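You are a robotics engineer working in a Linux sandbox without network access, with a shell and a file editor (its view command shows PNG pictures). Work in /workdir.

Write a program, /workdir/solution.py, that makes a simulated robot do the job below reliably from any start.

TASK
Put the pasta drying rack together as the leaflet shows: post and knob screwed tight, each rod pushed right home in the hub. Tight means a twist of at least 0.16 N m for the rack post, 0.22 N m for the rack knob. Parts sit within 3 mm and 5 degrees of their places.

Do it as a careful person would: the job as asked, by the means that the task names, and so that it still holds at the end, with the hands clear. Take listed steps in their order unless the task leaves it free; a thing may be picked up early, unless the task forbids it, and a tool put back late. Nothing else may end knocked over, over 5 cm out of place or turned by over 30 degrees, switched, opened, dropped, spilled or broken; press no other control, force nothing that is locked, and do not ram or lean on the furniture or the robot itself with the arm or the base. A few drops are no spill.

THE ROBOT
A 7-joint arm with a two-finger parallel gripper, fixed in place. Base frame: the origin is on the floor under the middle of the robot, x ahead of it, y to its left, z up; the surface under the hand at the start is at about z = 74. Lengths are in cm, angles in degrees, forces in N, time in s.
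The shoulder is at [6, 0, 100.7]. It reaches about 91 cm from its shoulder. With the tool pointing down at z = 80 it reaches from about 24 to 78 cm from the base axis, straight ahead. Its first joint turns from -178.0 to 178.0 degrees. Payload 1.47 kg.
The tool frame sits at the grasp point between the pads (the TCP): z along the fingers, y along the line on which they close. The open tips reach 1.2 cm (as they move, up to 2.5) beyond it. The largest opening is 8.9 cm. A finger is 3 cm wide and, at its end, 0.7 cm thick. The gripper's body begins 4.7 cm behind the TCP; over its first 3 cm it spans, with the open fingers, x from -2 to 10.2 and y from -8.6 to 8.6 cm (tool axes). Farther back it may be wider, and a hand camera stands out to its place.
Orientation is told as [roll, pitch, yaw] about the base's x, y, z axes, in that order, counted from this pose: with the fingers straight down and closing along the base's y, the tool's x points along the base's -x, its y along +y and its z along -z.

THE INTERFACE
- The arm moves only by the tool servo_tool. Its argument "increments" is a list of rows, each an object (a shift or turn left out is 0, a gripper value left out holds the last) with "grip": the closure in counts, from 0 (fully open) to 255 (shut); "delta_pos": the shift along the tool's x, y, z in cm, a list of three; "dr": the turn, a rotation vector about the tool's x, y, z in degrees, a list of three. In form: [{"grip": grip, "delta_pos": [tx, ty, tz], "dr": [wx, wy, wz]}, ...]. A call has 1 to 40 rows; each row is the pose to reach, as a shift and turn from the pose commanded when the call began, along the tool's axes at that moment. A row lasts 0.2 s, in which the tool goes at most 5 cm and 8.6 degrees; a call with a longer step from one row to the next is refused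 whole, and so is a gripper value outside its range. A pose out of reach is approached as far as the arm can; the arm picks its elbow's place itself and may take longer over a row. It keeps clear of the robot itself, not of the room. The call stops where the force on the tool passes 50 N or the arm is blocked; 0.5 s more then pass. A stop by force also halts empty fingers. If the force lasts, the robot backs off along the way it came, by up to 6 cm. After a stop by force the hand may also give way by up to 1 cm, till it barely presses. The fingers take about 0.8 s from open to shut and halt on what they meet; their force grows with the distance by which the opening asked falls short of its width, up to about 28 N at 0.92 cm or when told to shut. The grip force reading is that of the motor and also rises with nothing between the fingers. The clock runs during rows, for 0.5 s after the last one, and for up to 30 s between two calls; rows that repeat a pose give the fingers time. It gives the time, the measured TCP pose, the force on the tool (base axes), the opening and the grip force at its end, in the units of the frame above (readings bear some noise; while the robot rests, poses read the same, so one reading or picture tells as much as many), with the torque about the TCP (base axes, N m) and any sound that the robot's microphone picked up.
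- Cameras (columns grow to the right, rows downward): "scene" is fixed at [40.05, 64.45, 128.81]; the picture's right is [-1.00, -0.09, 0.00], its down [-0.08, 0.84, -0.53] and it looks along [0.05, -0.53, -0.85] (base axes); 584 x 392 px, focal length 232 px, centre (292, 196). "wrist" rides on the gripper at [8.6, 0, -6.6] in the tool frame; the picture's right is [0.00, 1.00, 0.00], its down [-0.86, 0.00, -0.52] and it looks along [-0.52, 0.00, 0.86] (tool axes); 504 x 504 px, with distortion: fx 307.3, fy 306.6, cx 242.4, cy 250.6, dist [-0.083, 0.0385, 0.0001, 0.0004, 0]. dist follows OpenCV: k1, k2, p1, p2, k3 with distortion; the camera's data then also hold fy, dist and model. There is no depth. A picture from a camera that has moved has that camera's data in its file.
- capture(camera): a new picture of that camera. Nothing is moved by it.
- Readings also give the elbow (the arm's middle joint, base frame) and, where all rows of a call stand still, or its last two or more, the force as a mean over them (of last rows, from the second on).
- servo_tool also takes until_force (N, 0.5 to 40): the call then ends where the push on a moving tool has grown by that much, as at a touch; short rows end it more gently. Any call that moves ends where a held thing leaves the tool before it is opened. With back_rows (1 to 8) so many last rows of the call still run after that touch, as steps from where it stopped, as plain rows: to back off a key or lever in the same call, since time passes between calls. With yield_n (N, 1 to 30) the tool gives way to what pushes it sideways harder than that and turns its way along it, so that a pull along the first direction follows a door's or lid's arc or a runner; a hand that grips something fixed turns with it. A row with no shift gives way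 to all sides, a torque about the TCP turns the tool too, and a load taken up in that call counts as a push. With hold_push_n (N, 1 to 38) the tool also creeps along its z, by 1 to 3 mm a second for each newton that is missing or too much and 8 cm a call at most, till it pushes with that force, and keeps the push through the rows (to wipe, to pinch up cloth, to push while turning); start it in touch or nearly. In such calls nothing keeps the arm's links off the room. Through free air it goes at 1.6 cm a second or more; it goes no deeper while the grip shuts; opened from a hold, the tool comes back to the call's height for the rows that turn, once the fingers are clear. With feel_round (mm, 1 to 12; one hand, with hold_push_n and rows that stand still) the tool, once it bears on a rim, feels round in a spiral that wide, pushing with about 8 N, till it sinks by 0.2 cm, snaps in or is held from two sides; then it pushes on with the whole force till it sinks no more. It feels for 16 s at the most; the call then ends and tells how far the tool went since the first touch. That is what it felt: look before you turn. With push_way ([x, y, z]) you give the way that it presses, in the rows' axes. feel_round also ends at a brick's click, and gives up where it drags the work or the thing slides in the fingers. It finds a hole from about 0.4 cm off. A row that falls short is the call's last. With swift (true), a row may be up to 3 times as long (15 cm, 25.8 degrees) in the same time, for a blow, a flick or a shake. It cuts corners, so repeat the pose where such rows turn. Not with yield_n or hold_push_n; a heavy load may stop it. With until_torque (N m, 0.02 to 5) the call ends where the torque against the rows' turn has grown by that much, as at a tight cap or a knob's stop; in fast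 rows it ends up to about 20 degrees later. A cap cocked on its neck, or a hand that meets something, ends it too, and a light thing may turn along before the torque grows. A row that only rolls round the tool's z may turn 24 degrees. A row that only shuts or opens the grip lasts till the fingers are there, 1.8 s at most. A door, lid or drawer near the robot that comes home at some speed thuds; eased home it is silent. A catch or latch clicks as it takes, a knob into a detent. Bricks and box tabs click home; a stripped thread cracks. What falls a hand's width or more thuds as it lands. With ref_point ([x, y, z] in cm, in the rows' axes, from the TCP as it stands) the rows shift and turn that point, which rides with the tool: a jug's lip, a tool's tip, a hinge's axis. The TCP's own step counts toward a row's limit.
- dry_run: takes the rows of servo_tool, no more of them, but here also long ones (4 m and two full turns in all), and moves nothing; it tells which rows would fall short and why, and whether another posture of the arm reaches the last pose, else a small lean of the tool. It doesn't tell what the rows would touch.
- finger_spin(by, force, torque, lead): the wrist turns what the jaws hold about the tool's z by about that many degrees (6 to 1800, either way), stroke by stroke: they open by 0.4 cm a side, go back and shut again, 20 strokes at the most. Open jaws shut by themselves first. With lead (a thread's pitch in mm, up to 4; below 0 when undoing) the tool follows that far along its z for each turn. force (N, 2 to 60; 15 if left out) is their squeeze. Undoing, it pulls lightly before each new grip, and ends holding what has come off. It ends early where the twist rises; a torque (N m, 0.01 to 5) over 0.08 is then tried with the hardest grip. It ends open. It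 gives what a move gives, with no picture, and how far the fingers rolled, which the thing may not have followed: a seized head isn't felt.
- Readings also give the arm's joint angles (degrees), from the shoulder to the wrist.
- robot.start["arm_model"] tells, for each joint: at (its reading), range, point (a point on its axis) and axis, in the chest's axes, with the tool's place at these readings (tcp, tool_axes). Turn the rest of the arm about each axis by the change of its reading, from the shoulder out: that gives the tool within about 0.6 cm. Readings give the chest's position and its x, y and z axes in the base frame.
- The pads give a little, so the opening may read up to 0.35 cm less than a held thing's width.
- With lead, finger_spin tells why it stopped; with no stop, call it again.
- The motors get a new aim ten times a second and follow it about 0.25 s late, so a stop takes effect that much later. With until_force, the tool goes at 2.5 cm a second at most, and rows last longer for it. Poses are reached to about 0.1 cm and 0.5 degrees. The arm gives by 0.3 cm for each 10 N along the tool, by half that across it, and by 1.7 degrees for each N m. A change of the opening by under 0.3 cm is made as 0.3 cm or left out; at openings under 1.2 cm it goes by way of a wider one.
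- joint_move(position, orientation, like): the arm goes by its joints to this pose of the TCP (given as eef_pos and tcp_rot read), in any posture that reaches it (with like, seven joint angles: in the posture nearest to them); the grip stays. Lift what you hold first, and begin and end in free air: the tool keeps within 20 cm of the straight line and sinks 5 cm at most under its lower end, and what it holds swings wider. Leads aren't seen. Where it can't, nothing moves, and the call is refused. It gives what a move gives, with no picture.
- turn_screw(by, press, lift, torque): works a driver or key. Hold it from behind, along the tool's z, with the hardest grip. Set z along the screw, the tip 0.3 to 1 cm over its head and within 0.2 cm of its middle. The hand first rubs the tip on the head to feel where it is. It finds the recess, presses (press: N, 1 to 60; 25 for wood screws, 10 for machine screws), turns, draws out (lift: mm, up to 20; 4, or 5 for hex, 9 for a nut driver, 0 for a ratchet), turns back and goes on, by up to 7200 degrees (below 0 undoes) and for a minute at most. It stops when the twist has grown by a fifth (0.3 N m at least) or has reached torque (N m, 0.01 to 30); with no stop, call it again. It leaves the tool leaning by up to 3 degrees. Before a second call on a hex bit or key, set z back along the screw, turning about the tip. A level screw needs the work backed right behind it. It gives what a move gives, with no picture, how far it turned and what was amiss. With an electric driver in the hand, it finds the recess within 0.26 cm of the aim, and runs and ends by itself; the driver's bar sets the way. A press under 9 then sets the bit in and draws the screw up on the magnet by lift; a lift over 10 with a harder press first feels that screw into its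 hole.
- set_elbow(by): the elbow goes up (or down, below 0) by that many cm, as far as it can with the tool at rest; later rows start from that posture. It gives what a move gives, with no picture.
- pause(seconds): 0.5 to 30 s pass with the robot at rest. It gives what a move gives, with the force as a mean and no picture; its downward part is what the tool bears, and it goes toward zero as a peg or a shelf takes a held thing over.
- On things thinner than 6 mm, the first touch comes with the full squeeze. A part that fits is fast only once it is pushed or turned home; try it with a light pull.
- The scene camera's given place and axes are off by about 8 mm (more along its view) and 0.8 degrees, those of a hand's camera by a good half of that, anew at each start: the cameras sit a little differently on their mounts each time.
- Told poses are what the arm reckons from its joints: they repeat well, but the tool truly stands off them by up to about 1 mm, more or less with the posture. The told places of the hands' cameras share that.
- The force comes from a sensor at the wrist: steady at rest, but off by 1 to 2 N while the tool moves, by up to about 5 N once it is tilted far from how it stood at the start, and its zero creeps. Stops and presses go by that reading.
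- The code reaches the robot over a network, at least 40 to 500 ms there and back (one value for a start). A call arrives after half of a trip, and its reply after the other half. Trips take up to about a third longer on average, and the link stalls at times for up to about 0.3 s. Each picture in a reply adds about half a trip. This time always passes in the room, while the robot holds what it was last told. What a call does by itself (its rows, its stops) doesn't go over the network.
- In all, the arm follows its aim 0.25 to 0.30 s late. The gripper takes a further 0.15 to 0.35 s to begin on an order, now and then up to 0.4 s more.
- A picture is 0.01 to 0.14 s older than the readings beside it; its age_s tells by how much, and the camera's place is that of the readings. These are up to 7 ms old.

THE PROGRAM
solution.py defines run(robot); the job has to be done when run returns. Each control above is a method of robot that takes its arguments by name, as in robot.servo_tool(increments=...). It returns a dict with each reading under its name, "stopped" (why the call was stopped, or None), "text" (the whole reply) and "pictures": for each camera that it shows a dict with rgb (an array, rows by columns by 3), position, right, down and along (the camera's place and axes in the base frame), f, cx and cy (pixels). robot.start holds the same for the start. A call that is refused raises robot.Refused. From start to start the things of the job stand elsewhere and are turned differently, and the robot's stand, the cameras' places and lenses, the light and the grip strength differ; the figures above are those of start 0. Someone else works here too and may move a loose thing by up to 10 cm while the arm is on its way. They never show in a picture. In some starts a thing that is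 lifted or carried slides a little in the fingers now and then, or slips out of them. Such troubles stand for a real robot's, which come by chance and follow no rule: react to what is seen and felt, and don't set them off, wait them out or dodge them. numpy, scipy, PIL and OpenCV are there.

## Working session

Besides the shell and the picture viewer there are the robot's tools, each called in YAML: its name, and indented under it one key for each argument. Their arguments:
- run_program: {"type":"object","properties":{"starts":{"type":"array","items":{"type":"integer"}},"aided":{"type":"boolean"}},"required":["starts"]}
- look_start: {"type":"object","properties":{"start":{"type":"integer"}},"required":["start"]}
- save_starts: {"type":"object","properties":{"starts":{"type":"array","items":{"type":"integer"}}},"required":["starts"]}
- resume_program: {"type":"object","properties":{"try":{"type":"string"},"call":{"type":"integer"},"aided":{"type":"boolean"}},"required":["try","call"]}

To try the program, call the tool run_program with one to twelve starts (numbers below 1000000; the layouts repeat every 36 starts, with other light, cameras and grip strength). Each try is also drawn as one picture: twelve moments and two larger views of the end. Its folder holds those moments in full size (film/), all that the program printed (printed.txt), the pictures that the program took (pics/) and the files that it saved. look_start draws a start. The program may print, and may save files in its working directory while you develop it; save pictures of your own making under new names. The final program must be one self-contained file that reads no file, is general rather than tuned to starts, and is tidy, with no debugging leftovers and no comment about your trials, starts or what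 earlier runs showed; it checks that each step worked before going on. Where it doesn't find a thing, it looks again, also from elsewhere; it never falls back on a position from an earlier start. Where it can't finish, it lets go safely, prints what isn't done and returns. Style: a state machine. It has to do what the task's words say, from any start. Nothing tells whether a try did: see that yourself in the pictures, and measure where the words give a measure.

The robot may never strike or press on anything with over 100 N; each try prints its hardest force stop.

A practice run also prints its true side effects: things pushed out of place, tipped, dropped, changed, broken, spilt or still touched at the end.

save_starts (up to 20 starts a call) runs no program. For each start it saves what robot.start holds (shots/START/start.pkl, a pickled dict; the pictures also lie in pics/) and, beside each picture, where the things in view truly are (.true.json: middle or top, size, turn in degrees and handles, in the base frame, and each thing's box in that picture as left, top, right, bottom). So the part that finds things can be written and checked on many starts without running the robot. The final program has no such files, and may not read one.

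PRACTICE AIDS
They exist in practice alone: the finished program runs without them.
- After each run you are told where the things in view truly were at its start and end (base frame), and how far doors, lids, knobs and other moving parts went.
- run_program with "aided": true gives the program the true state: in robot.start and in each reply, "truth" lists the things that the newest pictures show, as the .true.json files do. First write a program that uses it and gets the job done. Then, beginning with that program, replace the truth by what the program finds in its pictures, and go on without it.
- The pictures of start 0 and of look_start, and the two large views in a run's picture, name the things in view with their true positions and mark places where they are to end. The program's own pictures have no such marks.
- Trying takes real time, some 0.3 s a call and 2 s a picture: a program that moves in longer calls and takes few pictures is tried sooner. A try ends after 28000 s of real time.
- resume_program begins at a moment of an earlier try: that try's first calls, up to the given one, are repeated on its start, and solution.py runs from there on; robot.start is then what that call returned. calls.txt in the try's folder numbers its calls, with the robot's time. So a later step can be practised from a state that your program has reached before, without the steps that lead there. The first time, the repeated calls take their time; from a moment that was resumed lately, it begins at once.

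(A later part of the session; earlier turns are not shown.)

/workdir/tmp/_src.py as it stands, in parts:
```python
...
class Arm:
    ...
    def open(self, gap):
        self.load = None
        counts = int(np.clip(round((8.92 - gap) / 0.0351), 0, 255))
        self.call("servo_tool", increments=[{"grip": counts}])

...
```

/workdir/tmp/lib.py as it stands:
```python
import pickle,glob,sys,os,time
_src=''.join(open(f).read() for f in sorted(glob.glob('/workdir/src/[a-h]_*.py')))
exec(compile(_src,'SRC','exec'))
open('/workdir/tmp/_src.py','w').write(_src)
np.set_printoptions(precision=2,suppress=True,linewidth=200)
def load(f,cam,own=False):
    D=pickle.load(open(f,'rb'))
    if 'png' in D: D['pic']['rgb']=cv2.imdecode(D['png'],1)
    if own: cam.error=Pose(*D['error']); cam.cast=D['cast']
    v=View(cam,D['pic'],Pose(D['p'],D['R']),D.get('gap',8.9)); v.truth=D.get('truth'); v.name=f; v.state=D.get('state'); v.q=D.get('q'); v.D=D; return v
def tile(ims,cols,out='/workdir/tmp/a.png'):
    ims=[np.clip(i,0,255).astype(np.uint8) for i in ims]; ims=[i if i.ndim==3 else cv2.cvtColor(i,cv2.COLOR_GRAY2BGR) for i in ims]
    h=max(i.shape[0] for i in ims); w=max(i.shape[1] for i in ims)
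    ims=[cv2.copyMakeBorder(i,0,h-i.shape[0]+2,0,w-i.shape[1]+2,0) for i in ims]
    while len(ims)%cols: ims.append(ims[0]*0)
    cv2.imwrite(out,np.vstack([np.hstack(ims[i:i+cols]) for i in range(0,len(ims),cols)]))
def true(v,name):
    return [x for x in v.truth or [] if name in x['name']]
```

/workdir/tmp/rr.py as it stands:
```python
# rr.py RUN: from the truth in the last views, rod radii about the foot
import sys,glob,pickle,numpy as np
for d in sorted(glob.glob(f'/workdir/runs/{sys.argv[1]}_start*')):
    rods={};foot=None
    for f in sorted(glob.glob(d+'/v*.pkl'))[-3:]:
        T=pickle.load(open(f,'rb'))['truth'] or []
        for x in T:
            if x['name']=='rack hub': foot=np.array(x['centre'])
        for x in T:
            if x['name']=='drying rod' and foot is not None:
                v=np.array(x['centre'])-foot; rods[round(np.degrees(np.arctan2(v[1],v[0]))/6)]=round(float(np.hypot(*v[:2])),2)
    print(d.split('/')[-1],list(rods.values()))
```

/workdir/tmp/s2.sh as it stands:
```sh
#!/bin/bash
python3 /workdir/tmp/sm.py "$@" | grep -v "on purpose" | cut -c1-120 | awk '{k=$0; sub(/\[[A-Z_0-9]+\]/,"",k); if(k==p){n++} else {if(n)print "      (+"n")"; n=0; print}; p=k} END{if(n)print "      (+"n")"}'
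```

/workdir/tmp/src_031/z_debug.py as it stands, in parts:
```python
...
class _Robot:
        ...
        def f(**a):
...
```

run_program:
  starts: [204,124,125,126,127,128,129,130,131,132,133,134]
  aided: true

```text
start 204: the program ran to its end; ended at 785 s after 325 calls; force stops 0; side effects: none; picture: runs/031_start204/film.png
truly, at the start (base frame, cm): marble foot middle [53.0, 20.2, 76.5], turned -47.0 degrees; rack hub middle [44.8, -17.5, 76.9], turned -100.0 degrees; drying rod middle [45.9, 65.9, 76.6], turned 76.0 degrees; drying rod middle [45.0, 62.0, 76.6], turned 76.0 degrees; drying rod middle [44.0, 58.1, 76.6], turned 76.0 degrees; drying rod middle [43.1, 54.2, 76.6], turned 76.0 degrees; drying rod middle [42.2, 50.3, 76.6], turned 76.0 degrees; drying rod middle [41.2, 46.4, 76.6], turned 76.0 degrees; rack post middle [60.1, -8.0, 76.1], turned 54.0 degrees; rack knob middle [28.0, -2.7, 75.8], turned 122.0 degrees; hub board middle [43.0, -10.0, 75.9], turned -90.0 degrees
truly, at the end (base frame, cm): marble foot middle [53.0, 20.2, 76.5], turned -47.0 degrees; rack hub middle [53.0, 20.2, 97.8], turned 21.0 degrees; drying rod middle [54.5, 30.0, 96.6], turned -17.0 degrees; drying rod middle [45.3, 26.5, 96.6], turned -121.0 degrees; drying rod middle [62.3, 23.8, 96.6], turned 120.0 degrees; drying rod middle [43.8, 16.5, 96.7], turned -66.0 degrees; drying rod middle [51.4, 10.4, 96.6], turned -1.0 degrees; drying rod middle [60.7, 13.9, 96.6], turned 59.0 degrees; rack post middle [53.0, 20.2, 89.4], turned -43.0 degrees; rack knob middle [53.0, 20.2, 101.8], turned -143.0 degrees
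                                                                                                                                                                                                                                                                                                                                                                                                                                                                                                                                                                                                                                                                                                                                                                                                                                                                                                                                                                                                                                                                                                                                                                                                                                                                                                                                                                                                                                                                                                                                                                                                                                                                                                                                                                                                                                                                                                                                                                                                                                                                                                                                                                                                                                                                                                                                                                                                                                                                                                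                                                        
END setbacks 0 stack 3 rods 6 t=785 cpu=38

start 124: the program ran to its end; ended at 804 s after 321 calls; force stops 0; side effects: none; picture: runs/031_start124/film.png
truly, at the start (base frame, cm): marble foot middle [58.0, 3.9, 76.5], turned -63.0 degrees; rack hub middle [42.5, -31.7, 76.9], turned 176.0 degrees; drying rod middle [60.5, 50.6, 76.6], turned 66.0 degrees; drying rod middle [58.9, 46.9, 76.6], turned 66.0 degrees; drying rod middle [57.3, 43.3, 76.6], turned 66.0 degrees; drying rod middle [55.6, 39.6, 76.6], turned 66.0 degrees; drying rod middle [54.0, 36.0, 76.6], turned 66.0 degrees; drying rod middle [52.4, 32.3, 76.6], turned 66.0 degrees; rack post middle [56.0, -17.5, 76.4], turned -58.0 degrees; rack knob middle [34.0, -23.4, 76.7], turned 16.0 degrees; hub board middle [46.9, -23.0, 75.9], turned -83.0 degrees
truly, at the end (base frame, cm): marble foot middle [58.0, 3.9, 76.5], turned -63.0 degrees; rack hub middle [58.0, 4.0, 97.8], turned -102.0 degrees; drying rod middle [60.1, 13.7, 96.7], turned -177.0 degrees; drying rod middle [50.6, 10.6, 96.6], turned -124.0 degrees; drying rod middle [67.5, 6.9, 96.6], turned 115.0 degrees; drying rod middle [48.5, 1.0, 96.6], turned 98.0 degrees; drying rod middle [65.2, -2.8, 96.6], turned 55.0 degrees; drying rod middle [55.9, -5.7, 96.6], turned -4.0 degrees; rack post middle [58.0, 3.9, 89.4], turned -79.0 degrees; rack knob middle [58.0, 3.9, 101.8], turned 57.0 degrees; pasta rack leaflet middle [81.6, 0.6, 87.3], turned -89.0 degrees
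                                                                                                                                                                                                                                                                                                                                                                                                                                                                                                                                                                                                                                                                                                                                                                                                                                                                                                                                                                                                                                                                                                                                                                                                                                                                                                                                                                                                                                                                                                                                                                                                                                                                                                                                                                                                                                                                                                                                                                                                                                                                                                                                                                                                                                                                                                                                                                                                                                                                                                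                                                        
END setbacks 0 stack 3 rods 6 t=804 cpu=36

start 125: the program ran to its end; ended at 792 s after 355 calls; force stops 0; side effects: none; picture: runs/031_start125/film.png
truly, at the start (base frame, cm): marble foot middle [56.5, 2.3, 76.5], turned 95.0 degrees; rack hub middle [49.6, -35.2, 77.1], turned 102.0 degrees; drying rod middle [52.7, 41.3, 76.6], turned 97.0 degrees; drying rod middle [53.2, 37.3, 76.6], turned 97.0 degrees; drying rod middle [53.7, 33.3, 76.6], turned 97.0 degrees; drying rod middle [54.2, 29.4, 76.6], turned 97.0 degrees; drying rod middle [54.8, 25.4, 76.6], turned 97.0 degrees; drying rod middle [55.3, 21.4, 76.6], turned 97.0 degrees; rack post middle [63.9, -25.7, 76.5], turned 9.0 degrees; rack knob middle [38.8, -32.0, 76.7], turned -51.0 degrees
truly, at the end (base frame, cm): marble foot middle [56.5, 2.3, 76.5], turned 95.0 degrees; rack hub middle [56.5, 2.3, 97.8], turned 151.0 degrees; drying rod middle [56.4, 12.2, 96.6], turned -170.0 degrees; drying rod middle [47.9, 7.2, 96.6], turned -111.0 degrees; drying rod middle [65.0, 7.4, 96.6], turned 129.0 degrees; drying rod middle [47.9, -2.6, 96.6], turned -52.0 degrees; drying rod middle [65.2, -2.6, 96.6], turned 69.0 degrees; drying rod middle [56.6, -7.6, 96.6], turned 9.0 degrees; rack post middle [56.5, 2.3, 89.4], turned 77.0 degrees; rack knob middle [56.5, 2.3, 101.8], turned -21.0 degrees
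                                                                                                                                                                                                                                                                                                                                                                                                                                                                                                                                                                                                                                                                                                                                                                                                                                                                                                                                                                                                                                                                                                                                                                                                                                                                                                                                                                                                                                                                                                                                                                                                                                                                                                                                                                                                                                                                                                                                                                                                                                                                                                                                                                                                                                                                                                                                                                                                                                                                                                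                                                        
END setbacks 1 stack 3 rods 6 t=792 cpu=49

start 126: the program ran to its end; ended at 823 s after 355 calls; force stops 0; side effects: none; picture: runs/031_start126/film.png
truly, at the start (base frame, cm): marble foot middle [39.7, 7.3, 76.5], turned 78.0 degrees; rack hub middle [28.8, -14.9, 77.1], turned -115.0 degrees; drying rod middle [43.7, 50.0, 76.6], turned 68.0 degrees; drying rod middle [42.2, 46.3, 76.6], turned 68.0 degrees; drying rod middle [40.8, 42.5, 76.6], turned 68.0 degrees; drying rod middle [39.3, 38.8, 76.6], turned 68.0 degrees; drying rod middle [37.8, 35.1, 76.6], turned 68.0 degrees; drying rod middle [36.4, 31.4, 76.6], turned 68.0 degrees; rack post middle [47.3, -4.3, 75.5], turned -89.0 degrees; rack knob middle [23.7, -30.5, 75.8], turned 112.0 degrees; hub board middle [36.2, -20.2, 75.9], turned -100.0 degrees; pasta rack leaflet middle [67.2, 17.6, 87.3], turned -88.0 degrees
truly, at the end (base frame, cm): marble foot middle [39.7, 7.3, 76.5], turned 78.0 degrees; rack hub middle [39.7, 7.3, 97.8], turned -68.0 degrees; drying rod middle [35.9, 16.4, 96.6], turned -148.0 degrees; drying rod middle [45.7, 15.2, 96.6], turned 152.0 degrees; drying rod middle [29.9, 8.5, 96.6], turned -94.0 degrees; drying rod middle [49.6, 6.0, 96.6], turned 92.0 degrees; drying rod middle [33.6, -0.6, 96.6], turned 134.0 degrees; drying rod middle [43.6, -1.9, 96.6], turned 32.0 degrees; rack post middle [39.7, 7.3, 89.4], turned 106.0 degrees; rack knob middle [39.7, 7.3, 101.8], turned -158.0 degrees
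                                                                                                                                                                                                                                                                                                                                                                                                                                                                                                                                                                                                                                                                                                                                                                                                                                                                                                                                                                                                                                                                                                                                                                                                                                                                                                                                                                                                                                                                                                                                                                                                                                                                                                                                                                                                                                                                                                                                                                                                                                                                                                                                                                                                                                                                                                                                                                                                                                                                                                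                                                        
END setbacks 0 stack 3 rods 6 t=823 cpu=47

start 127: the program ran to its end; ended at 764 s after 337 calls; force stops 0; side effects: none; picture: runs/031_start127/film.png
truly, at the start (base frame, cm): marble foot middle [54.3, -2.9, 76.5], turned 80.0 degrees; rack hub middle [60.4, -31.5, 77.1], turned 19.0 degrees; drying rod middle [62.9, 38.0, 76.6], turned 102.0 degrees; drying rod middle [63.7, 34.1, 76.6], turned 102.0 degrees; drying rod middle [64.6, 30.2, 76.6], turned 102.0 degrees; drying rod middle [65.4, 26.3, 76.6], turned 102.0 degrees; drying rod middle [66.3, 22.4, 76.6], turned 102.0 degrees; drying rod middle [67.2, 18.5, 76.6], turned 102.0 degrees; rack post middle [75.5, -29.7, 75.5], turned -96.0 degrees; rack knob middle [48.8, -31.3, 76.7], turned -102.0 degrees; hub board middle [56.5, -29.0, 75.9], turned -77.0 degrees
truly, at the end (base frame, cm): marble foot middle [54.3, -2.9, 76.5], turned 80.0 degrees; rack hub middle [54.3, -2.8, 97.8], turned 50.0 degrees; drying rod middle [60.7, 4.8, 96.6], turned 149.0 degrees; drying rod middle [50.9, 6.5, 96.6], turned -151.0 degrees; drying rod middle [64.1, -4.5, 96.6], turned 89.0 degrees; drying rod middle [44.5, -1.2, 96.6], turned -96.0 degrees; drying rod middle [57.7, -12.1, 96.6], turned 29.0 degrees; drying rod middle [48.0, -10.4, 96.6], turned -31.0 degrees; rack post middle [54.3, -2.9, 89.4], turned -94.0 degrees; rack knob middle [54.3, -2.9, 101.8], turned -85.0 degrees
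                                                                                                                                                                                                                                                                                                                                                                                                                                                                                                                                                                                                                                                                                                                                                                                                                                                                                                                                                                                                                                                                                                                                                                                                                                                                                                                                                                                                                                                                                                                                                                                                                                                                                                                                                                                                                                                                                                                                                                                                                                                                                                                                                                                                                                                                                                                                                                                                                                                                                                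                                                        
END setbacks 0 stack 3 rods 6 t=764 cpu=35

start 128: the program ran to its end; ended at 858 s after 402 calls; force stops 0; side effects: none; picture: runs/031_start128/film.png
truly, at the start (base frame, cm): marble foot middle [45.8, 11.7, 76.5], turned -160.0 degrees; rack hub middle [47.0, -16.8, 76.9], turned -108.0 degrees; drying rod middle [38.4, 54.0, 76.6], turned 102.0 degrees; drying rod middle [39.2, 50.1, 76.6], turned 102.0 degrees; drying rod middle [40.0, 46.2, 76.6], turned 102.0 degrees; drying rod middle [40.8, 42.3, 76.6], turned 102.0 degrees; drying rod middle [41.6, 38.4, 76.6], turned 102.0 degrees; drying rod middle [42.4, 34.4, 76.6], turned 102.0 degrees; rack post middle [58.0, -16.3, 76.2], turned 46.0 degrees; rack knob middle [39.7, -26.5, 76.7], turned 146.0 degrees; rod board middle [40.4, 44.3, 75.3], turned -78.0 degrees
truly, at the end (base frame, cm): marble foot middle [45.8, 11.7, 76.5], turned -160.0 degrees; rack hub middle [45.9, 11.7, 97.8], turned -2.0 degrees; drying rod middle [41.2, 20.4, 96.6], turned -143.0 degrees; drying rod middle [51.1, 20.2, 96.6], turned 157.0 degrees; drying rod middle [36.0, 12.3, 96.6], turned -92.0 degrees; drying rod middle [55.8, 11.4, 96.6], turned 97.0 degrees; drying rod middle [40.7, 3.3, 96.6], turned -23.0 degrees; drying rod middle [50.6, 3.0, 96.6], turned 37.0 degrees; rack post middle [45.8, 11.7, 89.4], turned 173.0 degrees; rack knob middle [45.8, 11.7, 101.8], turned -171.0 degrees
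                                                                                                                                                                                                                                                                                                                                                                                                                                                                                                                                                                                                                                                                                                                                                                                                                                                                                                                                                                                                                                                                                                                                                                                                                                                                                                                                                                                                                                                                                                                                                                                                                                                                                                                                                                                                                                                                                                                                                                                                                                                                                                                                                                                                                                                                                                                                                                                                                                                                                                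                                                        
END setbacks 2 stack 3 rods 6 t=858 cpu=52

start 129: the program ran to its end; ended at 852 s after 344 calls; force stops 0; side effects: none; picture: runs/031_start129/film.png
truly, at the start (base frame, cm): marble foot middle [44.8, 9.4, 76.5], turned 61.0 degrees; rack hub middle [45.4, -9.3, 77.1], turned 64.0 degrees; drying rod middle [41.5, 57.9, 76.6], turned 116.0 degrees; drying rod middle [43.2, 54.3, 76.6], turned 116.0 degrees; drying rod middle [44.9, 50.7, 76.6], turned 116.0 degrees; drying rod middle [46.7, 47.1, 76.6], turned 116.0 degrees; drying rod middle [48.4, 43.5, 76.6], turned 116.0 degrees; drying rod middle [50.1, 39.9, 76.6], turned 116.0 degrees; rack post middle [55.6, -9.0, 76.4], turned -71.0 degrees; rack knob middle [37.6, -22.7, 75.8], turned -91.0 degrees; hub board middle [43.3, -13.3, 75.9], turned -95.0 degrees; pasta rack leaflet middle [78.4, 5.8, 87.3], turned -91.0 degrees
truly, at the end (base frame, cm): marble foot middle [44.8, 9.4, 76.5], turned 62.0 degrees; rack hub middle [44.8, 9.4, 97.8], turned 92.0 degrees; drying rod middle [44.3, 19.3, 96.6], turned -169.0 degrees; drying rod middle [53.1, 14.7, 96.6], turned 131.0 degrees; drying rod middle [36.0, 14.0, 96.6], turned -109.0 degrees; drying rod middle [53.5, 4.8, 96.6], turned 71.0 degrees; drying rod middle [36.2, 4.3, 96.6], turned 112.0 degrees; drying rod middle [45.1, -0.5, 96.6], turned 11.0 degrees; rack post middle [44.8, 9.4, 89.4], turned -49.0 degrees; rack knob middle [44.8, 9.4, 101.8], turned -45.0 degrees
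                                                                                                                                                                                                                                                                                                                                                                                                                                                                                                                                                                                                                                                                                                                                                                                                                                                                                                                                                                                                                                                                                                                                                                                                                                                                                                                                                                                                                                                                                                                                                                                                                                                                                                                                                                                                                                                                                                                                                                                                                                                                                                                                                                                                                                                                                                                                                                                                                                                                                                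                                                        
END setbacks 1 stack 3 rods 6 t=851 cpu=44

start 130: the program ran to its end; ended at 859 s after 396 calls; force stops 0; side effects: none; picture: runs/031_start130/film.png
truly, at the start (base frame, cm): marble foot middle [58.6, 14.7, 76.5], turned -105.0 degrees; rack hub middle [53.5, -26.0, 77.1], turned 14.0 degrees; drying rod middle [44.7, 53.3, 76.6], turned 90.0 degrees; drying rod middle [44.7, 49.3, 76.6], turned 90.0 degrees; drying rod middle [44.7, 45.3, 76.6], turned 90.0 degrees; drying rod middle [44.7, 41.3, 76.6], turned 90.0 degrees; drying rod middle [44.7, 37.3, 76.6], turned 90.0 degrees; drying rod middle [44.7, 33.3, 76.6], turned 90.0 degrees; rack post middle [63.0, -7.6, 75.5], turned 150.0 degrees; rack knob middle [42.6, -4.4, 75.7], turned 16.0 degrees; rod board middle [44.7, 43.4, 75.3], turned -90.0 degrees
truly, at the end (base frame, cm): marble foot middle [58.6, 14.7, 76.5], turned -105.0 degrees; rack hub middle [58.5, 14.7, 97.8], turned 52.0 degrees; drying rod middle [54.9, 23.9, 96.6], turned -150.0 degrees; drying rod middle [48.7, 16.1, 96.7], turned -95.0 degrees; drying rod middle [64.7, 22.5, 96.6], turned 150.0 degrees; drying rod middle [52.4, 6.9, 96.6], turned -30.0 degrees; drying rod middle [68.4, 13.6, 96.6], turned 93.0 degrees; drying rod middle [62.1, 5.5, 96.6], turned 30.0 degrees; rack post middle [58.6, 14.7, 89.4], turned 91.0 degrees; rack knob middle [58.6, 14.7, 101.8], turned -27.0 degrees
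                                                                                                                                                                                                                                                                                                                                                                                                                                                                                                                                                                                                                                                                                                                                                                                                                                                                                                                                                                                                                                                                                                                                                                                                                                                                                                                                                                                                                                                                                                                                                                                                                                                                                                                                                                                                                                                                                                                                                                                                                                                                                                                                                                                                                                                                                                                                                                                                                                                                                                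                                                        
END setbacks 2 stack 3 rods 6 t=859 cpu=57

start 131: the program ran to its end; ended at 801 s after 371 calls; force stops 0; side effects: none; picture: runs/031_start131/film.png
truly, at the start (base frame, cm): marble foot middle [52.8, -2.1, 76.5], turned 170.0 degrees; rack hub middle [45.7, -31.1, 77.1], turned 153.0 degrees; drying rod middle [38.6, 39.0, 76.6], turned 74.0 degrees; drying rod middle [37.5, 35.2, 76.6], turned 74.0 degrees; drying rod middle [36.5, 31.3, 76.6], turned 74.0 degrees; drying rod middle [35.4, 27.5, 76.6], turned 74.0 degrees; drying rod middle [34.3, 23.6, 76.6], turned 74.0 degrees; drying rod middle [33.2, 19.8, 76.6], turned 74.0 degrees; rack post middle [57.7, -18.4, 75.5], turned 53.0 degrees; rack knob middle [28.6, -37.8, 75.8], turned -122.0 degrees; rod board middle [35.9, 29.5, 75.3], turned -106.0 degrees
truly, at the end (base frame, cm): marble foot middle [52.8, -2.1, 76.5], turned 170.0 degrees; rack hub middle [52.8, -2.1, 97.8], turned -158.0 degrees; drying rod middle [45.0, 4.0, 96.6], turned -119.0 degrees; drying rod middle [54.2, 7.7, 96.6], turned -179.0 degrees; drying rod middle [43.6, -5.8, 96.7], turned -49.0 degrees; drying rod middle [62.0, 1.8, 96.6], turned 121.0 degrees; drying rod middle [51.4, -11.9, 96.6], turned 0.0 degrees; drying rod middle [60.8, -8.0, 96.7], turned 58.0 degrees; rack post middle [52.8, -2.1, 89.4], turned -55.0 degrees; rack knob middle [52.8, -2.1, 101.8], turned 165.0 degrees; pasta rack leaflet middle [74.5, 4.6, 87.3], turned -89.0 degrees; rod board middle [35.9, 29.3, 75.3], turned -106.0 degrees
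                                                                                                                                                                                                                                                                                                                                                                                                                                                                                                                                                                                                                                                                                                                                                                                                                                                                                                                                                                                                                                                                                                                                                                                                                                                                                                                                                                                                                                                                                                                                                                                                                                                                                                                                                                                                                                                                                                                                                                                                                                                                                                                                                                                                                                                                                                                                                                                                                                                                                                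                                                        
END setbacks 0 stack 3 rods 6 t=800 cpu=42

start 132: the program ran to its end; ended at 745 s after 323 calls; force stops 0; side effects: none; picture: runs/031_start132/film.png
truly, at the start (base frame, cm): marble foot middle [53.0, 20.2, 76.5], turned -47.0 degrees; rack hub middle [44.8, -17.5, 76.9], turned -100.0 degrees; drying rod middle [45.9, 65.9, 76.6], turned 76.0 degrees; drying rod middle [45.0, 62.0, 76.6], turned 76.0 degrees; drying rod middle [44.0, 58.1, 76.6], turned 76.0 degrees; drying rod middle [43.1, 54.2, 76.6], turned 76.0 degrees; drying rod middle [42.2, 50.3, 76.6], turned 76.0 degrees; drying rod middle [41.2, 46.4, 76.6], turned 76.0 degrees; rack post middle [60.1, -8.0, 76.1], turned 54.0 degrees; rack knob middle [28.0, -2.7, 75.8], turned 122.0 degrees; rod board middle [43.6, 56.2, 75.3], turned -104.0 degrees
truly, at the end (base frame, cm): marble foot middle [53.0, 20.2, 76.5], turned -47.0 degrees; rack hub middle [53.0, 20.2, 97.8], turned 22.0 degrees; drying rod middle [54.2, 30.0, 96.6], turned -17.0 degrees; drying rod middle [45.1, 26.3, 96.6], turned -119.0 degrees; drying rod middle [62.1, 24.0, 96.6], turned 121.0 degrees; drying rod middle [43.8, 16.5, 96.7], turned -67.0 degrees; drying rod middle [51.7, 10.4, 96.6], turned 1.0 degrees; drying rod middle [60.8, 14.1, 96.6], turned 61.0 degrees; rack post middle [53.0, 20.2, 89.4], turned -42.0 degrees; rack knob middle [53.0, 20.2, 101.8], turned -147.0 degrees
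                                                                                                                                                                                                                                                                                                                                                                                                                                                                                                                                                                                                                                                                                                                                                                                                                                                                                                                                                                                                                                                                                                                                                                                                                                                                                                                                                                                                                                                                                                                                                                                                                                                                                                                                                                                                                                                                                                                                                                                                                                                                                                                                                                                                                                                                                                                                                                                                                                                                                                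                                                        
END setbacks 0 stack 3 rods 6 t=745 cpu=41

start 133: the program ran to its end; ended at 906 s after 437 calls; force stops 0; side effects: none; picture: runs/031_start133/film.png
truly, at the start (base frame, cm): marble foot middle [51.4, 10.1, 76.5], turned -120.0 degrees; rack hub middle [56.5, -19.5, 77.1], turned -140.0 degrees; drying rod middle [53.6, 56.8, 76.6], turned 91.0 degrees; drying rod middle [53.6, 52.8, 76.6], turned 91.0 degrees; drying rod middle [53.7, 48.8, 76.6], turned 91.0 degrees; drying rod middle [53.8, 44.8, 76.6], turned 91.0 degrees; drying rod middle [53.8, 40.8, 76.6], turned 91.0 degrees; drying rod middle [53.9, 36.8, 76.6], turned 91.0 degrees; rack post middle [73.0, -10.9, 75.8], turned 73.0 degrees; rack knob middle [43.9, -6.3, 75.8], turned 156.0 degrees; rod board middle [53.7, 46.9, 75.3], turned -89.0 degrees
truly, at the end (base frame, cm): marble foot middle [52.8, 15.6, 76.5], turned -122.0 degrees; rack hub middle [52.8, 15.6, 97.8], turned -103.0 degrees; drying rod middle [55.0, 25.2, 96.7], turned -127.0 degrees; drying rod middle [45.6, 22.4, 96.6], turned -125.0 degrees; drying rod middle [62.3, 18.4, 96.6], turned 115.0 degrees; drying rod middle [43.3, 12.5, 96.6], turned -69.0 degrees; drying rod middle [60.0, 8.8, 96.6], turned 56.0 degrees; drying rod middle [50.5, 5.9, 96.6], turned -5.0 degrees; rack post middle [52.8, 15.6, 89.4], turned 99.0 degrees; rack knob middle [52.8, 15.6, 101.8], turned 75.0 degrees
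                                                                                                                                                                                                                                                                                                                                                                                                                                                                                                                                                                                                                                                                                                                                                                                                                                                                                                                                                                                                                                                                                                                                                                                                                                                                                                                                                                                                                                                                                                                                                                                                                                                                                                                                                                                                                                                                                                                                                                                                                                                                                                                                                                                                                                                                                                                                                                                                                                                                                                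                                                        
END setbacks 2 stack 3 rods 6 t=906 cpu=65

start 134: the program ran to its end; ended at 817 s after 321 calls; force stops 0; side effects: none; picture: runs/031_start134/film.png
truly, at the start (base frame, cm): marble foot middle [54.5, 20.3, 76.5], turned 25.0 degrees; rack hub middle [59.0, -17.7, 77.1], turned 154.0 degrees; drying rod middle [49.7, 60.3, 76.6], turned 97.0 degrees; drying rod middle [50.2, 56.3, 76.6], turned 97.0 degrees; drying rod middle [50.7, 52.3, 76.6], turned 97.0 degrees; drying rod middle [51.2, 48.4, 76.6], turned 97.0 degrees; drying rod middle [51.7, 44.4, 76.6], turned 97.0 degrees; drying rod middle [52.1, 40.4, 76.6], turned 97.0 degrees; rack post middle [66.4, -6.1, 76.4], turned 27.0 degrees; rack knob middle [47.1, -7.2, 76.7], turned -173.0 degrees; hub board middle [56.9, -12.9, 75.9], turned -90.0 degrees
truly, at the end (base frame, cm): marble foot middle [54.5, 20.3, 76.5], turned 25.0 degrees; rack hub middle [54.5, 20.2, 97.8], turned -161.0 degrees; drying rod middle [56.3, 30.0, 96.7], turned -176.0 degrees; drying rod middle [47.0, 26.7, 96.6], turned -122.0 degrees; drying rod middle [63.8, 23.6, 96.6], turned 118.0 degrees; drying rod middle [45.3, 16.7, 96.6], turned -66.0 degrees; drying rod middle [62.0, 13.7, 96.6], turned 58.0 degrees; drying rod middle [52.7, 10.5, 96.6], turned -2.0 degrees; rack post middle [54.5, 20.3, 89.4], turned 102.0 degrees; rack knob middle [54.5, 20.3, 101.8], turned -139.0 degrees
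                                                                                                                                                                                                                                                                                                                                                                                                                                                                                                                                                                                                                                                                                                                                                                                                                                                                                                                                                                                                                                                                                                                                                                                                                                                                                                                                                                                                                                                                                                                                                                                                                                                                                                                                                                                                                                                                                                                                                                                                                                                                                                                                                                                                                                                                                                                                                                                                                                                                                                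                                                        
END setbacks 0 stack 3 rods 6 t=817 cpu=41
```

```bash
cd /workdir; python3 tmp/rr.py 031; tmp/s2.sh 031
```

```text
031_start124 [9.92, 9.92, 9.93, 9.96, 9.9, 9.92]
031_start125 [9.9, 9.9, 9.91, 9.9, 9.98, 9.9]
031_start126 [9.86, 9.92, 9.87, 9.98, 9.98, 9.99]
031_start127 [9.94, 9.9, 9.95, 9.93, 9.9, 9.87]
031_start128 [9.89, 9.96, 9.92, 9.9, 9.88, 9.89]
031_start129 [9.91, 9.85, 9.93, 9.84, 10.0, 9.9]
031_start130 [9.88, 9.9, 9.96, 9.9, 9.96, 9.88]
031_start131 [9.9, 9.9, 9.92, 9.99, 9.9, 9.94]
031_start132 [9.87, 9.98, 9.86, 9.92, 9.89, 9.9]
031_start133 [9.85, 9.9, 9.9, 9.99, 9.9, 9.97]
031_start134 [9.96, 9.92, 9.9, 9.84, 9.92, 9.87]
031_start204 [9.91, 9.95, 9.97, 9.92, 9.93, 9.95]
031_start124 ['END setbacks 0 stack 3 rods 6 t=804 cpu=36'] DONE
031_start125 ['END setbacks 1 stack 3 rods 6 t=792 cpu=49'] DONE
  [MOUNT113] the knob isn't seen clearly in the fingers
031_start126 ['END setbacks 0 stack 3 rods 6 t=823 cpu=47'] DONE
  [LOCATE98] plan aside grip [-0.9   0.    0.56] lean -155 open 5.0 cost 1.1 0.4 2.7 [-6
  [PICK105] load moved [-0.17 -0.01  0.17] 3.1 deg
  [LOCATE120] plan aside grip [1.38 0.   4.14] lean 40 open 5.0 cost 1.1 2.4 1.2 [ -95   
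031_start127 ['END setbacks 0 stack 3 rods 6 t=764 cpu=35'] DONE
  [LOCATE22] plan aside grip [1.92 0.   9.5 ] lean 90 open 4.6 cost 0.5 0.6 0.6 [ -23   
031_start128 ['END setbacks 2 stack 3 rods 6 t=858 cpu=52'] DONE
  [PICK26] the post has left the fingers
  [MOUNT138] the knob isn't seen clearly in the fingers
  [MOUNT174] pushed knob short 0.49 x3
031_start129 ['END setbacks 1 stack 3 rods 6 t=851 cpu=44'] DONE
  [PICK106] the knob isn't seen between the fingers
031_start130 ['END setbacks 2 stack 3 rods 6 t=859 cpu=57'] DONE
  [PICK76] the hub has left the fingers
  [LOCATE122] plan aside grip [1.38 0.   4.14] lean 40 open 5.0 cost 1.1 1.9 1.5 [ -65   
  [PUT_AS139] the knob has left the fingers
  [LOCATE156] plan aside grip [-1.56  0.    3.27] lean -40 open 5.0 cost 0.5 0.1 1.5 [-52
031_start131 ['END setbacks 0 stack 3 rods 6 t=800 cpu=42'] DONE
  [LOCATE100] plan aside grip [1.64 0.   0.96] lean 115 open 5.0 cost 1.2 2.7 0.2 [ -3  5
  [LOCATE124] plan aside grip [1.38 0.   4.14] lean 40 open 5.0 cost 1.1 1.8 1.3 [ -91   
031_start132 ['END setbacks 0 stack 3 rods 6 t=745 cpu=41'] DONE
  [PICK111] load moved [ 0.12 -0.01 -0.05] 3.8 deg
031_start133 ['END setbacks 2 stack 3 rods 6 t=906 cpu=65'] DONE
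  [CALIBR13] the views of the foot don't agree
  [MOUNT110] the hub has left the fingers
  [LOCATE150] plan aside grip [1.64 0.   0.96] lean 115 open 5.0 cost 1.2 2.8 0.3 [ -66  
  [LOCATE175] plan aside grip [1.38 0.   4.14] lean 40 open 5.0 cost 1.1 1.6 1.3 [ -73   
  [MOUNT213] load moved [ 0.12 -0.05 -0.17] 3.7 deg
  [MOUNT213] pushed knob short 0.63
031_start134 ['END setbacks 0 stack 3 rods 6 t=817 cpu=41'] DONE
031_start204 ['END setbacks 0 stack 3 rods 6 t=785 cpu=38'] DONE
  [MOUNT120] load moved [-0.04 -0.    0.01] 3.3 deg
```

```bash
cd /workdir && for s in 125 128 129; do echo "== $s"; grep -v "jm " runs/031_start$s/printed.txt | grep -B9 "knob isn't seen" | cut -c1-140; done; cat tmp/vs.py
```

```text
== 125
    fit hub v37 s0.79 [56.47  2.21 97.78] tilt 0.0 az 107.3 err [-0.03 -0.09 -0.02] tilt 0 yaw 151
    fit knob v37 s0.53 [ 56.28   2.24 103.54] tilt 0.1 az -47.7 err [-0.12 -0.06 -0.26] tilt 4
    track knob v37 s0.64 [ 56.36   2.24 103.62] tilt 0.5 az -5.8 err [-0.04 -0.06 -0.18] tilt 4
    track knob v37 s0.65 [ 56.2    2.22 103.56] tilt 9.4 az -179.5 err [-0.2  -0.08 -0.24] tilt 4
    track knob v37 s0.67 [ 56.44   2.22 103.67] tilt 4.1 az -1.1 err [ 0.04 -0.08 -0.13] tilt 4
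    track knob v37 s0.57 [ 56.2    2.23 103.65] tilt 19.8 az -179.7 err [-0.2  -0.07 -0.15] tilt 4
    track knob v37 s0.51 [ 57.2    2.24 104.31] tilt 29.6 az -0.2 err [ 0.8  -0.06  0.51] tilt 4
    track knob v37 s0.54 [ 57.95   2.24 103.46] tilt 42.1 az -179.9 err [ 1.55 -0.06 -0.34] tilt 4
    track knob v37 s0.57 [ 57.14   2.24 104.52] tilt 45.4 az -0.1 err [ 0.74 -0.06  0.72] tilt 4
MOUNT: the knob isn't seen clearly in the fingers
== 128
    fit hub v46 s0.87 [45.91 11.76 97.78] tilt 0.0 az -154.4 err [ 0.01 -0.04 -0.02] tilt 0 yaw -2
    fit knob v46 s0.54 [ 45.84  11.63 105.84] tilt 0.1 az 155.4 err [ 0.04  0.03 -0.16] tilt 4
    track knob v46 s0.67 [ 46.21  11.72 106.11] tilt 10.0 az 15.2 err [0.41 0.12 0.11] tilt 4
    track knob v46 s0.62 [ 45.76  11.61 105.84] tilt 9.5 az -165.6 err [-0.04  0.01 -0.16] tilt 4
    track knob v46 s0.66 [ 46.49  11.81 106.34] tilt 15.9 az 15.2 err [0.69 0.21 0.34] tilt 4
    track knob v46 s0.62 [ 45.71  11.6  105.91] tilt 21.0 az -165.3 err [-0.09 -0.   -0.09] tilt 4
    track knob v46 s0.54 [ 46.55  11.83 106.49] tilt 29.4 az 15.1 err [0.75 0.23 0.49] tilt 4
    track knob v46 s0.39 [ 47.14  11.98 105.62] tilt 43.4 az -165.2 err [ 1.34  0.38 -0.38] tilt 4
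    track knob v46 s0.57 [ 46.58  11.85 106.79] tilt 45.5 az 15.0 err [0.78 0.25 0.79] tilt 4
MOUNT: the knob isn't seen clearly in the fingers
== 129
    #95 [44.62, 9.36, 100.78] F [-0.1, -0.1, 0.5] gap 3.91 ["stopped in row 26: touch 
    pushed hub short 0.02
    track hub v29 s0.93 [44.66  9.35 97.75] tilt 0.0 az -29.3 err [-0.04 -0.05 -0.05] tilt 0 yaw 94
LOCATE call 98 t=272 cpu=21
    identify knob v32 s0.97 [ 37.55 -22.67  75.68] tilt 0.3 az 75.1 err [-0.05  0.03 -0.12] tilt 0
    plan mount grip [0.   0.   3.79] lean -0 open 5.0 cost 0.0 0.3 0.0 [-36  -4   0 144   0  41  -6] [ 14 -15   0 114   0  81  -1]
PICK call 106 t=283 cpu=22
    track knob v33 s0.96 [ 37.59 -22.68  75.7 ] tilt 0.1 az 125.5 err [-0.01  0.02 -0.1 ] tilt 0
    fit knob v34 s0.03 [ 37.58 -22.69  75.7 ] tilt 0.1 az 127.1 err [ 5.08  1.91 -0.1 ] tilt 0
PICK: the knob isn't seen between the fingers
# vs.py runDir cols size n n n ... : plain views -> tmp/a.png
import sys,pickle,cv2,numpy as np
exec(open('/workdir/tmp/lib.py').read())
d,c,s=sys.argv[1],int(sys.argv[2]),int(sys.argv[3]); ims=[]
for n in sys.argv[4:]:
    dd=d
    if '/' in n: dd,n=n.split('/')
    D=pickle.load(open(f'/workdir/runs/{dd}/v{int(n):03d}.pkl','rb')); im=cv2.resize(cv2.imdecode(D['png'],1)[...,::-1],(s,s),interpolation=cv2.INTER_AREA).copy()
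    cv2.putText(im,f'{n} {D["state"]}',(3,12),0,.45,(0,255,255),1); ims.append(im)
tile(ims,c)
```

```bash
cd /workdir && cat > tmp/u15.py <<'E'
import pickle,glob,os,sys,numpy as np,collections
S=collections.defaultdict(list)
for t in sys.argv[1:]:
  for r in sorted(glob.glob(f'/workdir/runs/{t}_*')):
    F=pickle.load(open(r+'/fits.pkl','rb')); per=collections.defaultdict(dict)
    for name,state,vs,a,b,s in F:
        if state=='SURVEY' and a[0]!='foot' or a[0]=='cup': continue
        k=(state,a[0],name if name=='identify' else 'fit'); per[k][vs[-1]]=max(per[k].get(vs[-1],0),s) if state!='TAKE_STOCK' else s
        if name=='fit' and state in('MOUNT',) and a[0]=='knob': per[state,'knob','first'].setdefault(vs[-1],s)
    for k,v in per.items(): S[k].append((float(np.median(list(v.values()))),os.path.basename(r)[:3]+'/'+os.path.basename(r)[9:]))
for k in sorted(S):
    v=sorted(S[k]); print('%-32s n=%2d med %.2f  low:'%(' '.join(k),len(v),v[len(v)//2][0]),*['%.2f(%s)'%x for x in v[:4]])
E
python3 tmp/u15.py 029 031; python3 tmp/vs.py 031_start125 4 330 36 37 031_start128/45 031_start128/46
```

```text
CALIBRATE foot fit               n=24 med 0.98  low: 0.75(031/133) 0.97(031/125) 0.97(029/112) 0.97(031/130)
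DRAW_FOOT_NEAR foot fit          n= 1 med 1.00  low: 1.00(029/113)
FIND_HOLES hub fit               n=24 med 0.91  low: 0.85(029/113) 0.86(031/124) 0.89(031/204) 0.89(031/125)
INSPECT rod fit                  n=24 med 0.99  low: 0.91(029/112) 0.95(029/115) 0.96(029/119) 0.97(031/124)
LOCATE hub identify              n=24 med 0.84  low: 0.72(031/130) 0.77(029/112) 0.79(029/118) 0.79(031/126)
LOCATE knob identify             n=24 med 0.96  low: 0.92(029/112) 0.92(029/119) 0.93(031/204) 0.94(029/121)
LOCATE post identify             n=24 med 0.86  low: 0.78(031/134) 0.78(031/133) 0.78(029/119) 0.79(029/114)
LOCATE rod identify              n=24 med 0.88  low: 0.77(029/121) 0.80(031/133) 0.80(029/118) 0.82(029/112)
MOUNT foot fit                   n=24 med 0.99  low: 0.91(029/114) 0.94(031/133) 0.94(029/120) 0.96(029/119)
MOUNT hub fit                    n=24 med 0.00  low: 0.00(029/112) 0.00(029/113) 0.00(029/114) 0.00(029/115)
MOUNT knob first                 n=24 med 0.89  low: 0.58(031/128) 0.59(029/123) 0.60(029/119) 0.67(029/121)
MOUNT knob fit                   n=24 med 0.89  low: 0.65(029/119) 0.66(029/123) 0.67(031/128) 0.68(031/133)
MOUNT post fit                   n=24 med 0.69  low: 0.00(029/115) 0.00(029/118) 0.00(029/120) 0.00(029/122)
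MOUNT rod fit                    n=24 med 0.94  low: 0.85(031/125) 0.88(029/119) 0.90(031/134) 0.91(029/118)
PICK hub fit                     n=24 med 0.81  low: 0.69(031/125) 0.72(029/112) 0.74(031/127) 0.75(029/118)
PICK knob fit                    n=24 med 0.92  low: 0.80(029/123) 0.81(029/118) 0.82(029/121) 0.85(031/204)
PICK post fit                    n=24 med 0.99  low: 0.95(029/117) 0.97(031/124) 0.98(031/128) 0.98(029/112)
PICK rod fit                     n=24 med 0.96  low: 0.90(029/113) 0.91(031/130) 0.91(029/119) 0.92(029/118)
PUT_ASIDE knob fit               n= 7 med 0.84  low: 0.77(029/115) 0.79(031/133) 0.83(029/122) 0.84(031/131)
PUT_ASIDE post fit               n= 2 med 0.98  low: 0.94(029/117) 0.98(031/127)
SURVEY foot fit                  n=24 med 0.84  low: 0.54(031/204) 0.55(029/113) 0.65(031/134) 0.66(031/126)
TAKE_STOCK hub identify          n=24 med 0.94  low: 0.84(029/118) 0.86(029/122) 0.88(031/128) 0.89(031/131)
TAKE_STOCK knob identify         n=24 med 0.84  low: 0.71(029/122) 0.77(031/204) 0.78(029/112) 0.78(029/118)
TAKE_STOCK post identify         n=24 med 0.80  low: 0.67(029/112) 0.69(029/118) 0.71(029/119) 0.72(029/117)
TAKE_STOCK rod identify          n=24 med 0.92  low: 0.74(029/118) 0.78(031/126) 0.81(031/127) 0.83(029/123)
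TIGHTEN foot fit                 n=24 med 0.99  low: 0.92(029/114) 0.93(031/133) 0.94(029/120) 0.96(031/128)
TIGHTEN hub fit                  n=24 med 0.87  low: 0.79(029/114) 0.79(031/133) 0.80(029/112) 0.81(029/118)
TIGHTEN knob fit                 n=24 med 0.91  low: 0.83(031/132) 0.85(029/120) 0.87(029/115) 0.88(029/119)
TIGHTEN post fit                 n=24 med 0.86  low: 0.71(031/125) 0.74(029/123) 0.76(029/118) 0.77(029/114)
```

View /workdir/tmp/a.png

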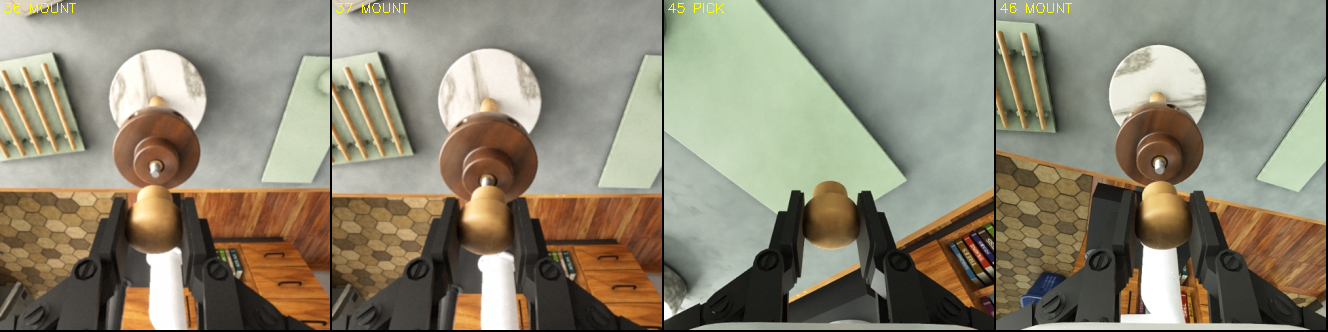

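```bash
cd /workdir
diff -r src tmp/src_031 && echo same
```

```text
same
```

run_program:
  starts: [135,136,137,138,139,140,141,142,143,144,145,146]
  aided: true

```text
start 135: the program ran to its end; ended at 868 s after 372 calls; force stops 0; side effects: none; picture: runs/032_start135/film.png
truly, at the start (base frame, cm): marble foot middle [51.1, 10.4, 76.5], turned 28.0 degrees; rack hub middle [49.4, -18.9, 77.0], turned 39.0 degrees; drying rod middle [41.3, 46.8, 76.6], turned 89.0 degrees; drying rod middle [41.2, 42.8, 76.6], turned 89.0 degrees; drying rod middle [41.1, 38.8, 76.6], turned 89.0 degrees; drying rod middle [41.0, 34.8, 76.6], turned 89.0 degrees; drying rod middle [40.9, 30.8, 76.6], turned 89.0 degrees; drying rod middle [40.8, 26.8, 76.6], turned 89.0 degrees; rack post middle [61.6, -14.7, 76.0], turned 48.0 degrees; rack knob middle [35.0, -24.9, 76.7], turned -119.0 degrees; hub board middle [47.4, -26.1, 75.9], turned -85.0 degrees
truly, at the end (base frame, cm): marble foot middle [56.9, 9.4, 76.5], turned 29.0 degrees; rack hub middle [56.8, 9.4, 97.8], turned 129.0 degrees; drying rod middle [50.5, 17.0, 96.6], turned -131.0 degrees; drying rod middle [60.2, 18.7, 96.6], turned 169.0 degrees; drying rod middle [47.0, 8.0, 96.6], turned -82.0 degrees; drying rod middle [66.6, 11.0, 96.6], turned 108.0 degrees; drying rod middle [53.4, 0.0, 96.6], turned -11.0 degrees; drying rod middle [63.2, 1.8, 96.6], turned 48.0 degrees; rack post middle [56.9, 9.4, 89.4], turned -54.0 degrees; rack knob middle [56.9, 9.4, 101.8], turned -62.0 degrees
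                                                                                                                                                                                                                                                                                                                                                                                                                                                                                                                                                                                                                                                                                                                                                                                                                                                                                                                                                                                                                                                                                                                                                                                                                                                                                                                                                                                                                                                                                                                                                                                                                                                                                                                                                                                                                                                                                                                                                                                                                                                                                                                                                                                                                                                                                                                                                                                                                                                                                                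                                                        
END setbacks 2 stack 3 rods 6 t=868 cpu=52

start 136: the program ran to its end; ended at 788 s after 323 calls; force stops 0; side effects: none; picture: runs/032_start136/film.png
truly, at the start (base frame, cm): marble foot middle [60.7, 19.6, 76.5], turned 38.0 degrees; rack hub middle [51.2, -13.2, 77.1], turned -7.0 degrees; drying rod middle [52.6, 58.8, 76.6], turned 113.0 degrees; drying rod middle [54.2, 55.1, 76.6], turned 113.0 degrees; drying rod middle [55.7, 51.4, 76.6], turned 113.0 degrees; drying rod middle [57.3, 47.8, 76.6], turned 113.0 degrees; drying rod middle [58.8, 44.1, 76.6], turned 113.0 degrees; drying rod middle [60.4, 40.4, 76.6], turned 113.0 degrees; rack post middle [64.7, -7.6, 76.3], turned 41.0 degrees; rack knob middle [46.2, -22.8, 76.7], turned 110.0 degrees
truly, at the end (base frame, cm): marble foot middle [60.7, 19.6, 76.5], turned 38.0 degrees; rack hub middle [60.7, 19.6, 97.8], turned 25.0 degrees; drying rod middle [61.6, 29.5, 96.6], turned -176.0 degrees; drying rod middle [52.6, 25.3, 96.6], turned -117.0 degrees; drying rod middle [69.7, 23.8, 96.6], turned 124.0 degrees; drying rod middle [51.6, 15.7, 96.6], turned 105.0 degrees; drying rod middle [69.0, 14.1, 96.6], turned 65.0 degrees; drying rod middle [59.9, 9.7, 96.6], turned 4.0 degrees; rack post middle [60.7, 19.6, 89.4], turned -58.0 degrees; rack knob middle [60.7, 19.6, 101.8], turned 150.0 degrees; rod board middle [56.5, 49.7, 75.3], turned -67.0 degrees
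                                                                                                                                                                                                                                                                                                                                                                                                                                                                                                                                                                                                                                                                                                                                                                                                                                                                                                                                                                                                                                                                                                                                                                                                                                                                                                                                                                                                                                                                                                                                                                                                                                                                                                                                                                                                                                                                                                                                                                                                                                                                                                                                                                                                                                                                                                                                                                                                                                                                                                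                                                        
END setbacks 0 stack 3 rods 6 t=788 cpu=42

start 137: the program ran to its end; ended at 831 s after 341 calls; force stops 0; side effects: none; picture: runs/032_start137/film.png
truly, at the start (base frame, cm): marble foot middle [49.5, 3.9, 76.5], turned -34.0 degrees; rack hub middle [39.4, -21.6, 77.0], turned -4.0 degrees; drying rod middle [33.7, 42.0, 76.6], turned 117.0 degrees; drying rod middle [35.5, 38.5, 76.6], turned 117.0 degrees; drying rod middle [37.3, 34.9, 76.6], turned 117.0 degrees; drying rod middle [39.1, 31.3, 76.6], turned 117.0 degrees; drying rod middle [40.9, 27.7, 76.6], turned 117.0 degrees; drying rod middle [42.7, 24.2, 76.6], turned 117.0 degrees; rack post middle [56.9, -22.4, 75.5], turned -73.0 degrees; rack knob middle [35.8, -37.8, 75.8], turned 110.0 degrees; hub board middle [39.1, -29.0, 75.9], turned -90.0 degrees; pasta rack leaflet middle [73.2, -6.9, 87.3], turned -90.0 degrees
truly, at the end (base frame, cm): marble foot middle [49.5, 3.9, 76.5], turned -34.0 degrees; rack hub middle [49.5, 3.9, 97.8], turned 85.0 degrees; drying rod middle [50.3, 13.8, 96.6], turned -176.0 degrees; drying rod middle [41.3, 9.5, 96.6], turned -116.0 degrees; drying rod middle [58.4, 8.1, 96.6], turned 124.0 degrees; drying rod middle [40.5, -0.2, 96.6], turned 106.0 degrees; drying rod middle [57.6, -1.8, 96.6], turned 64.0 degrees; drying rod middle [48.7, -6.0, 96.6], turned 4.0 degrees; rack post middle [49.5, 3.9, 89.4], turned 87.0 degrees; rack knob middle [49.5, 3.9, 101.8], turned -164.0 degrees
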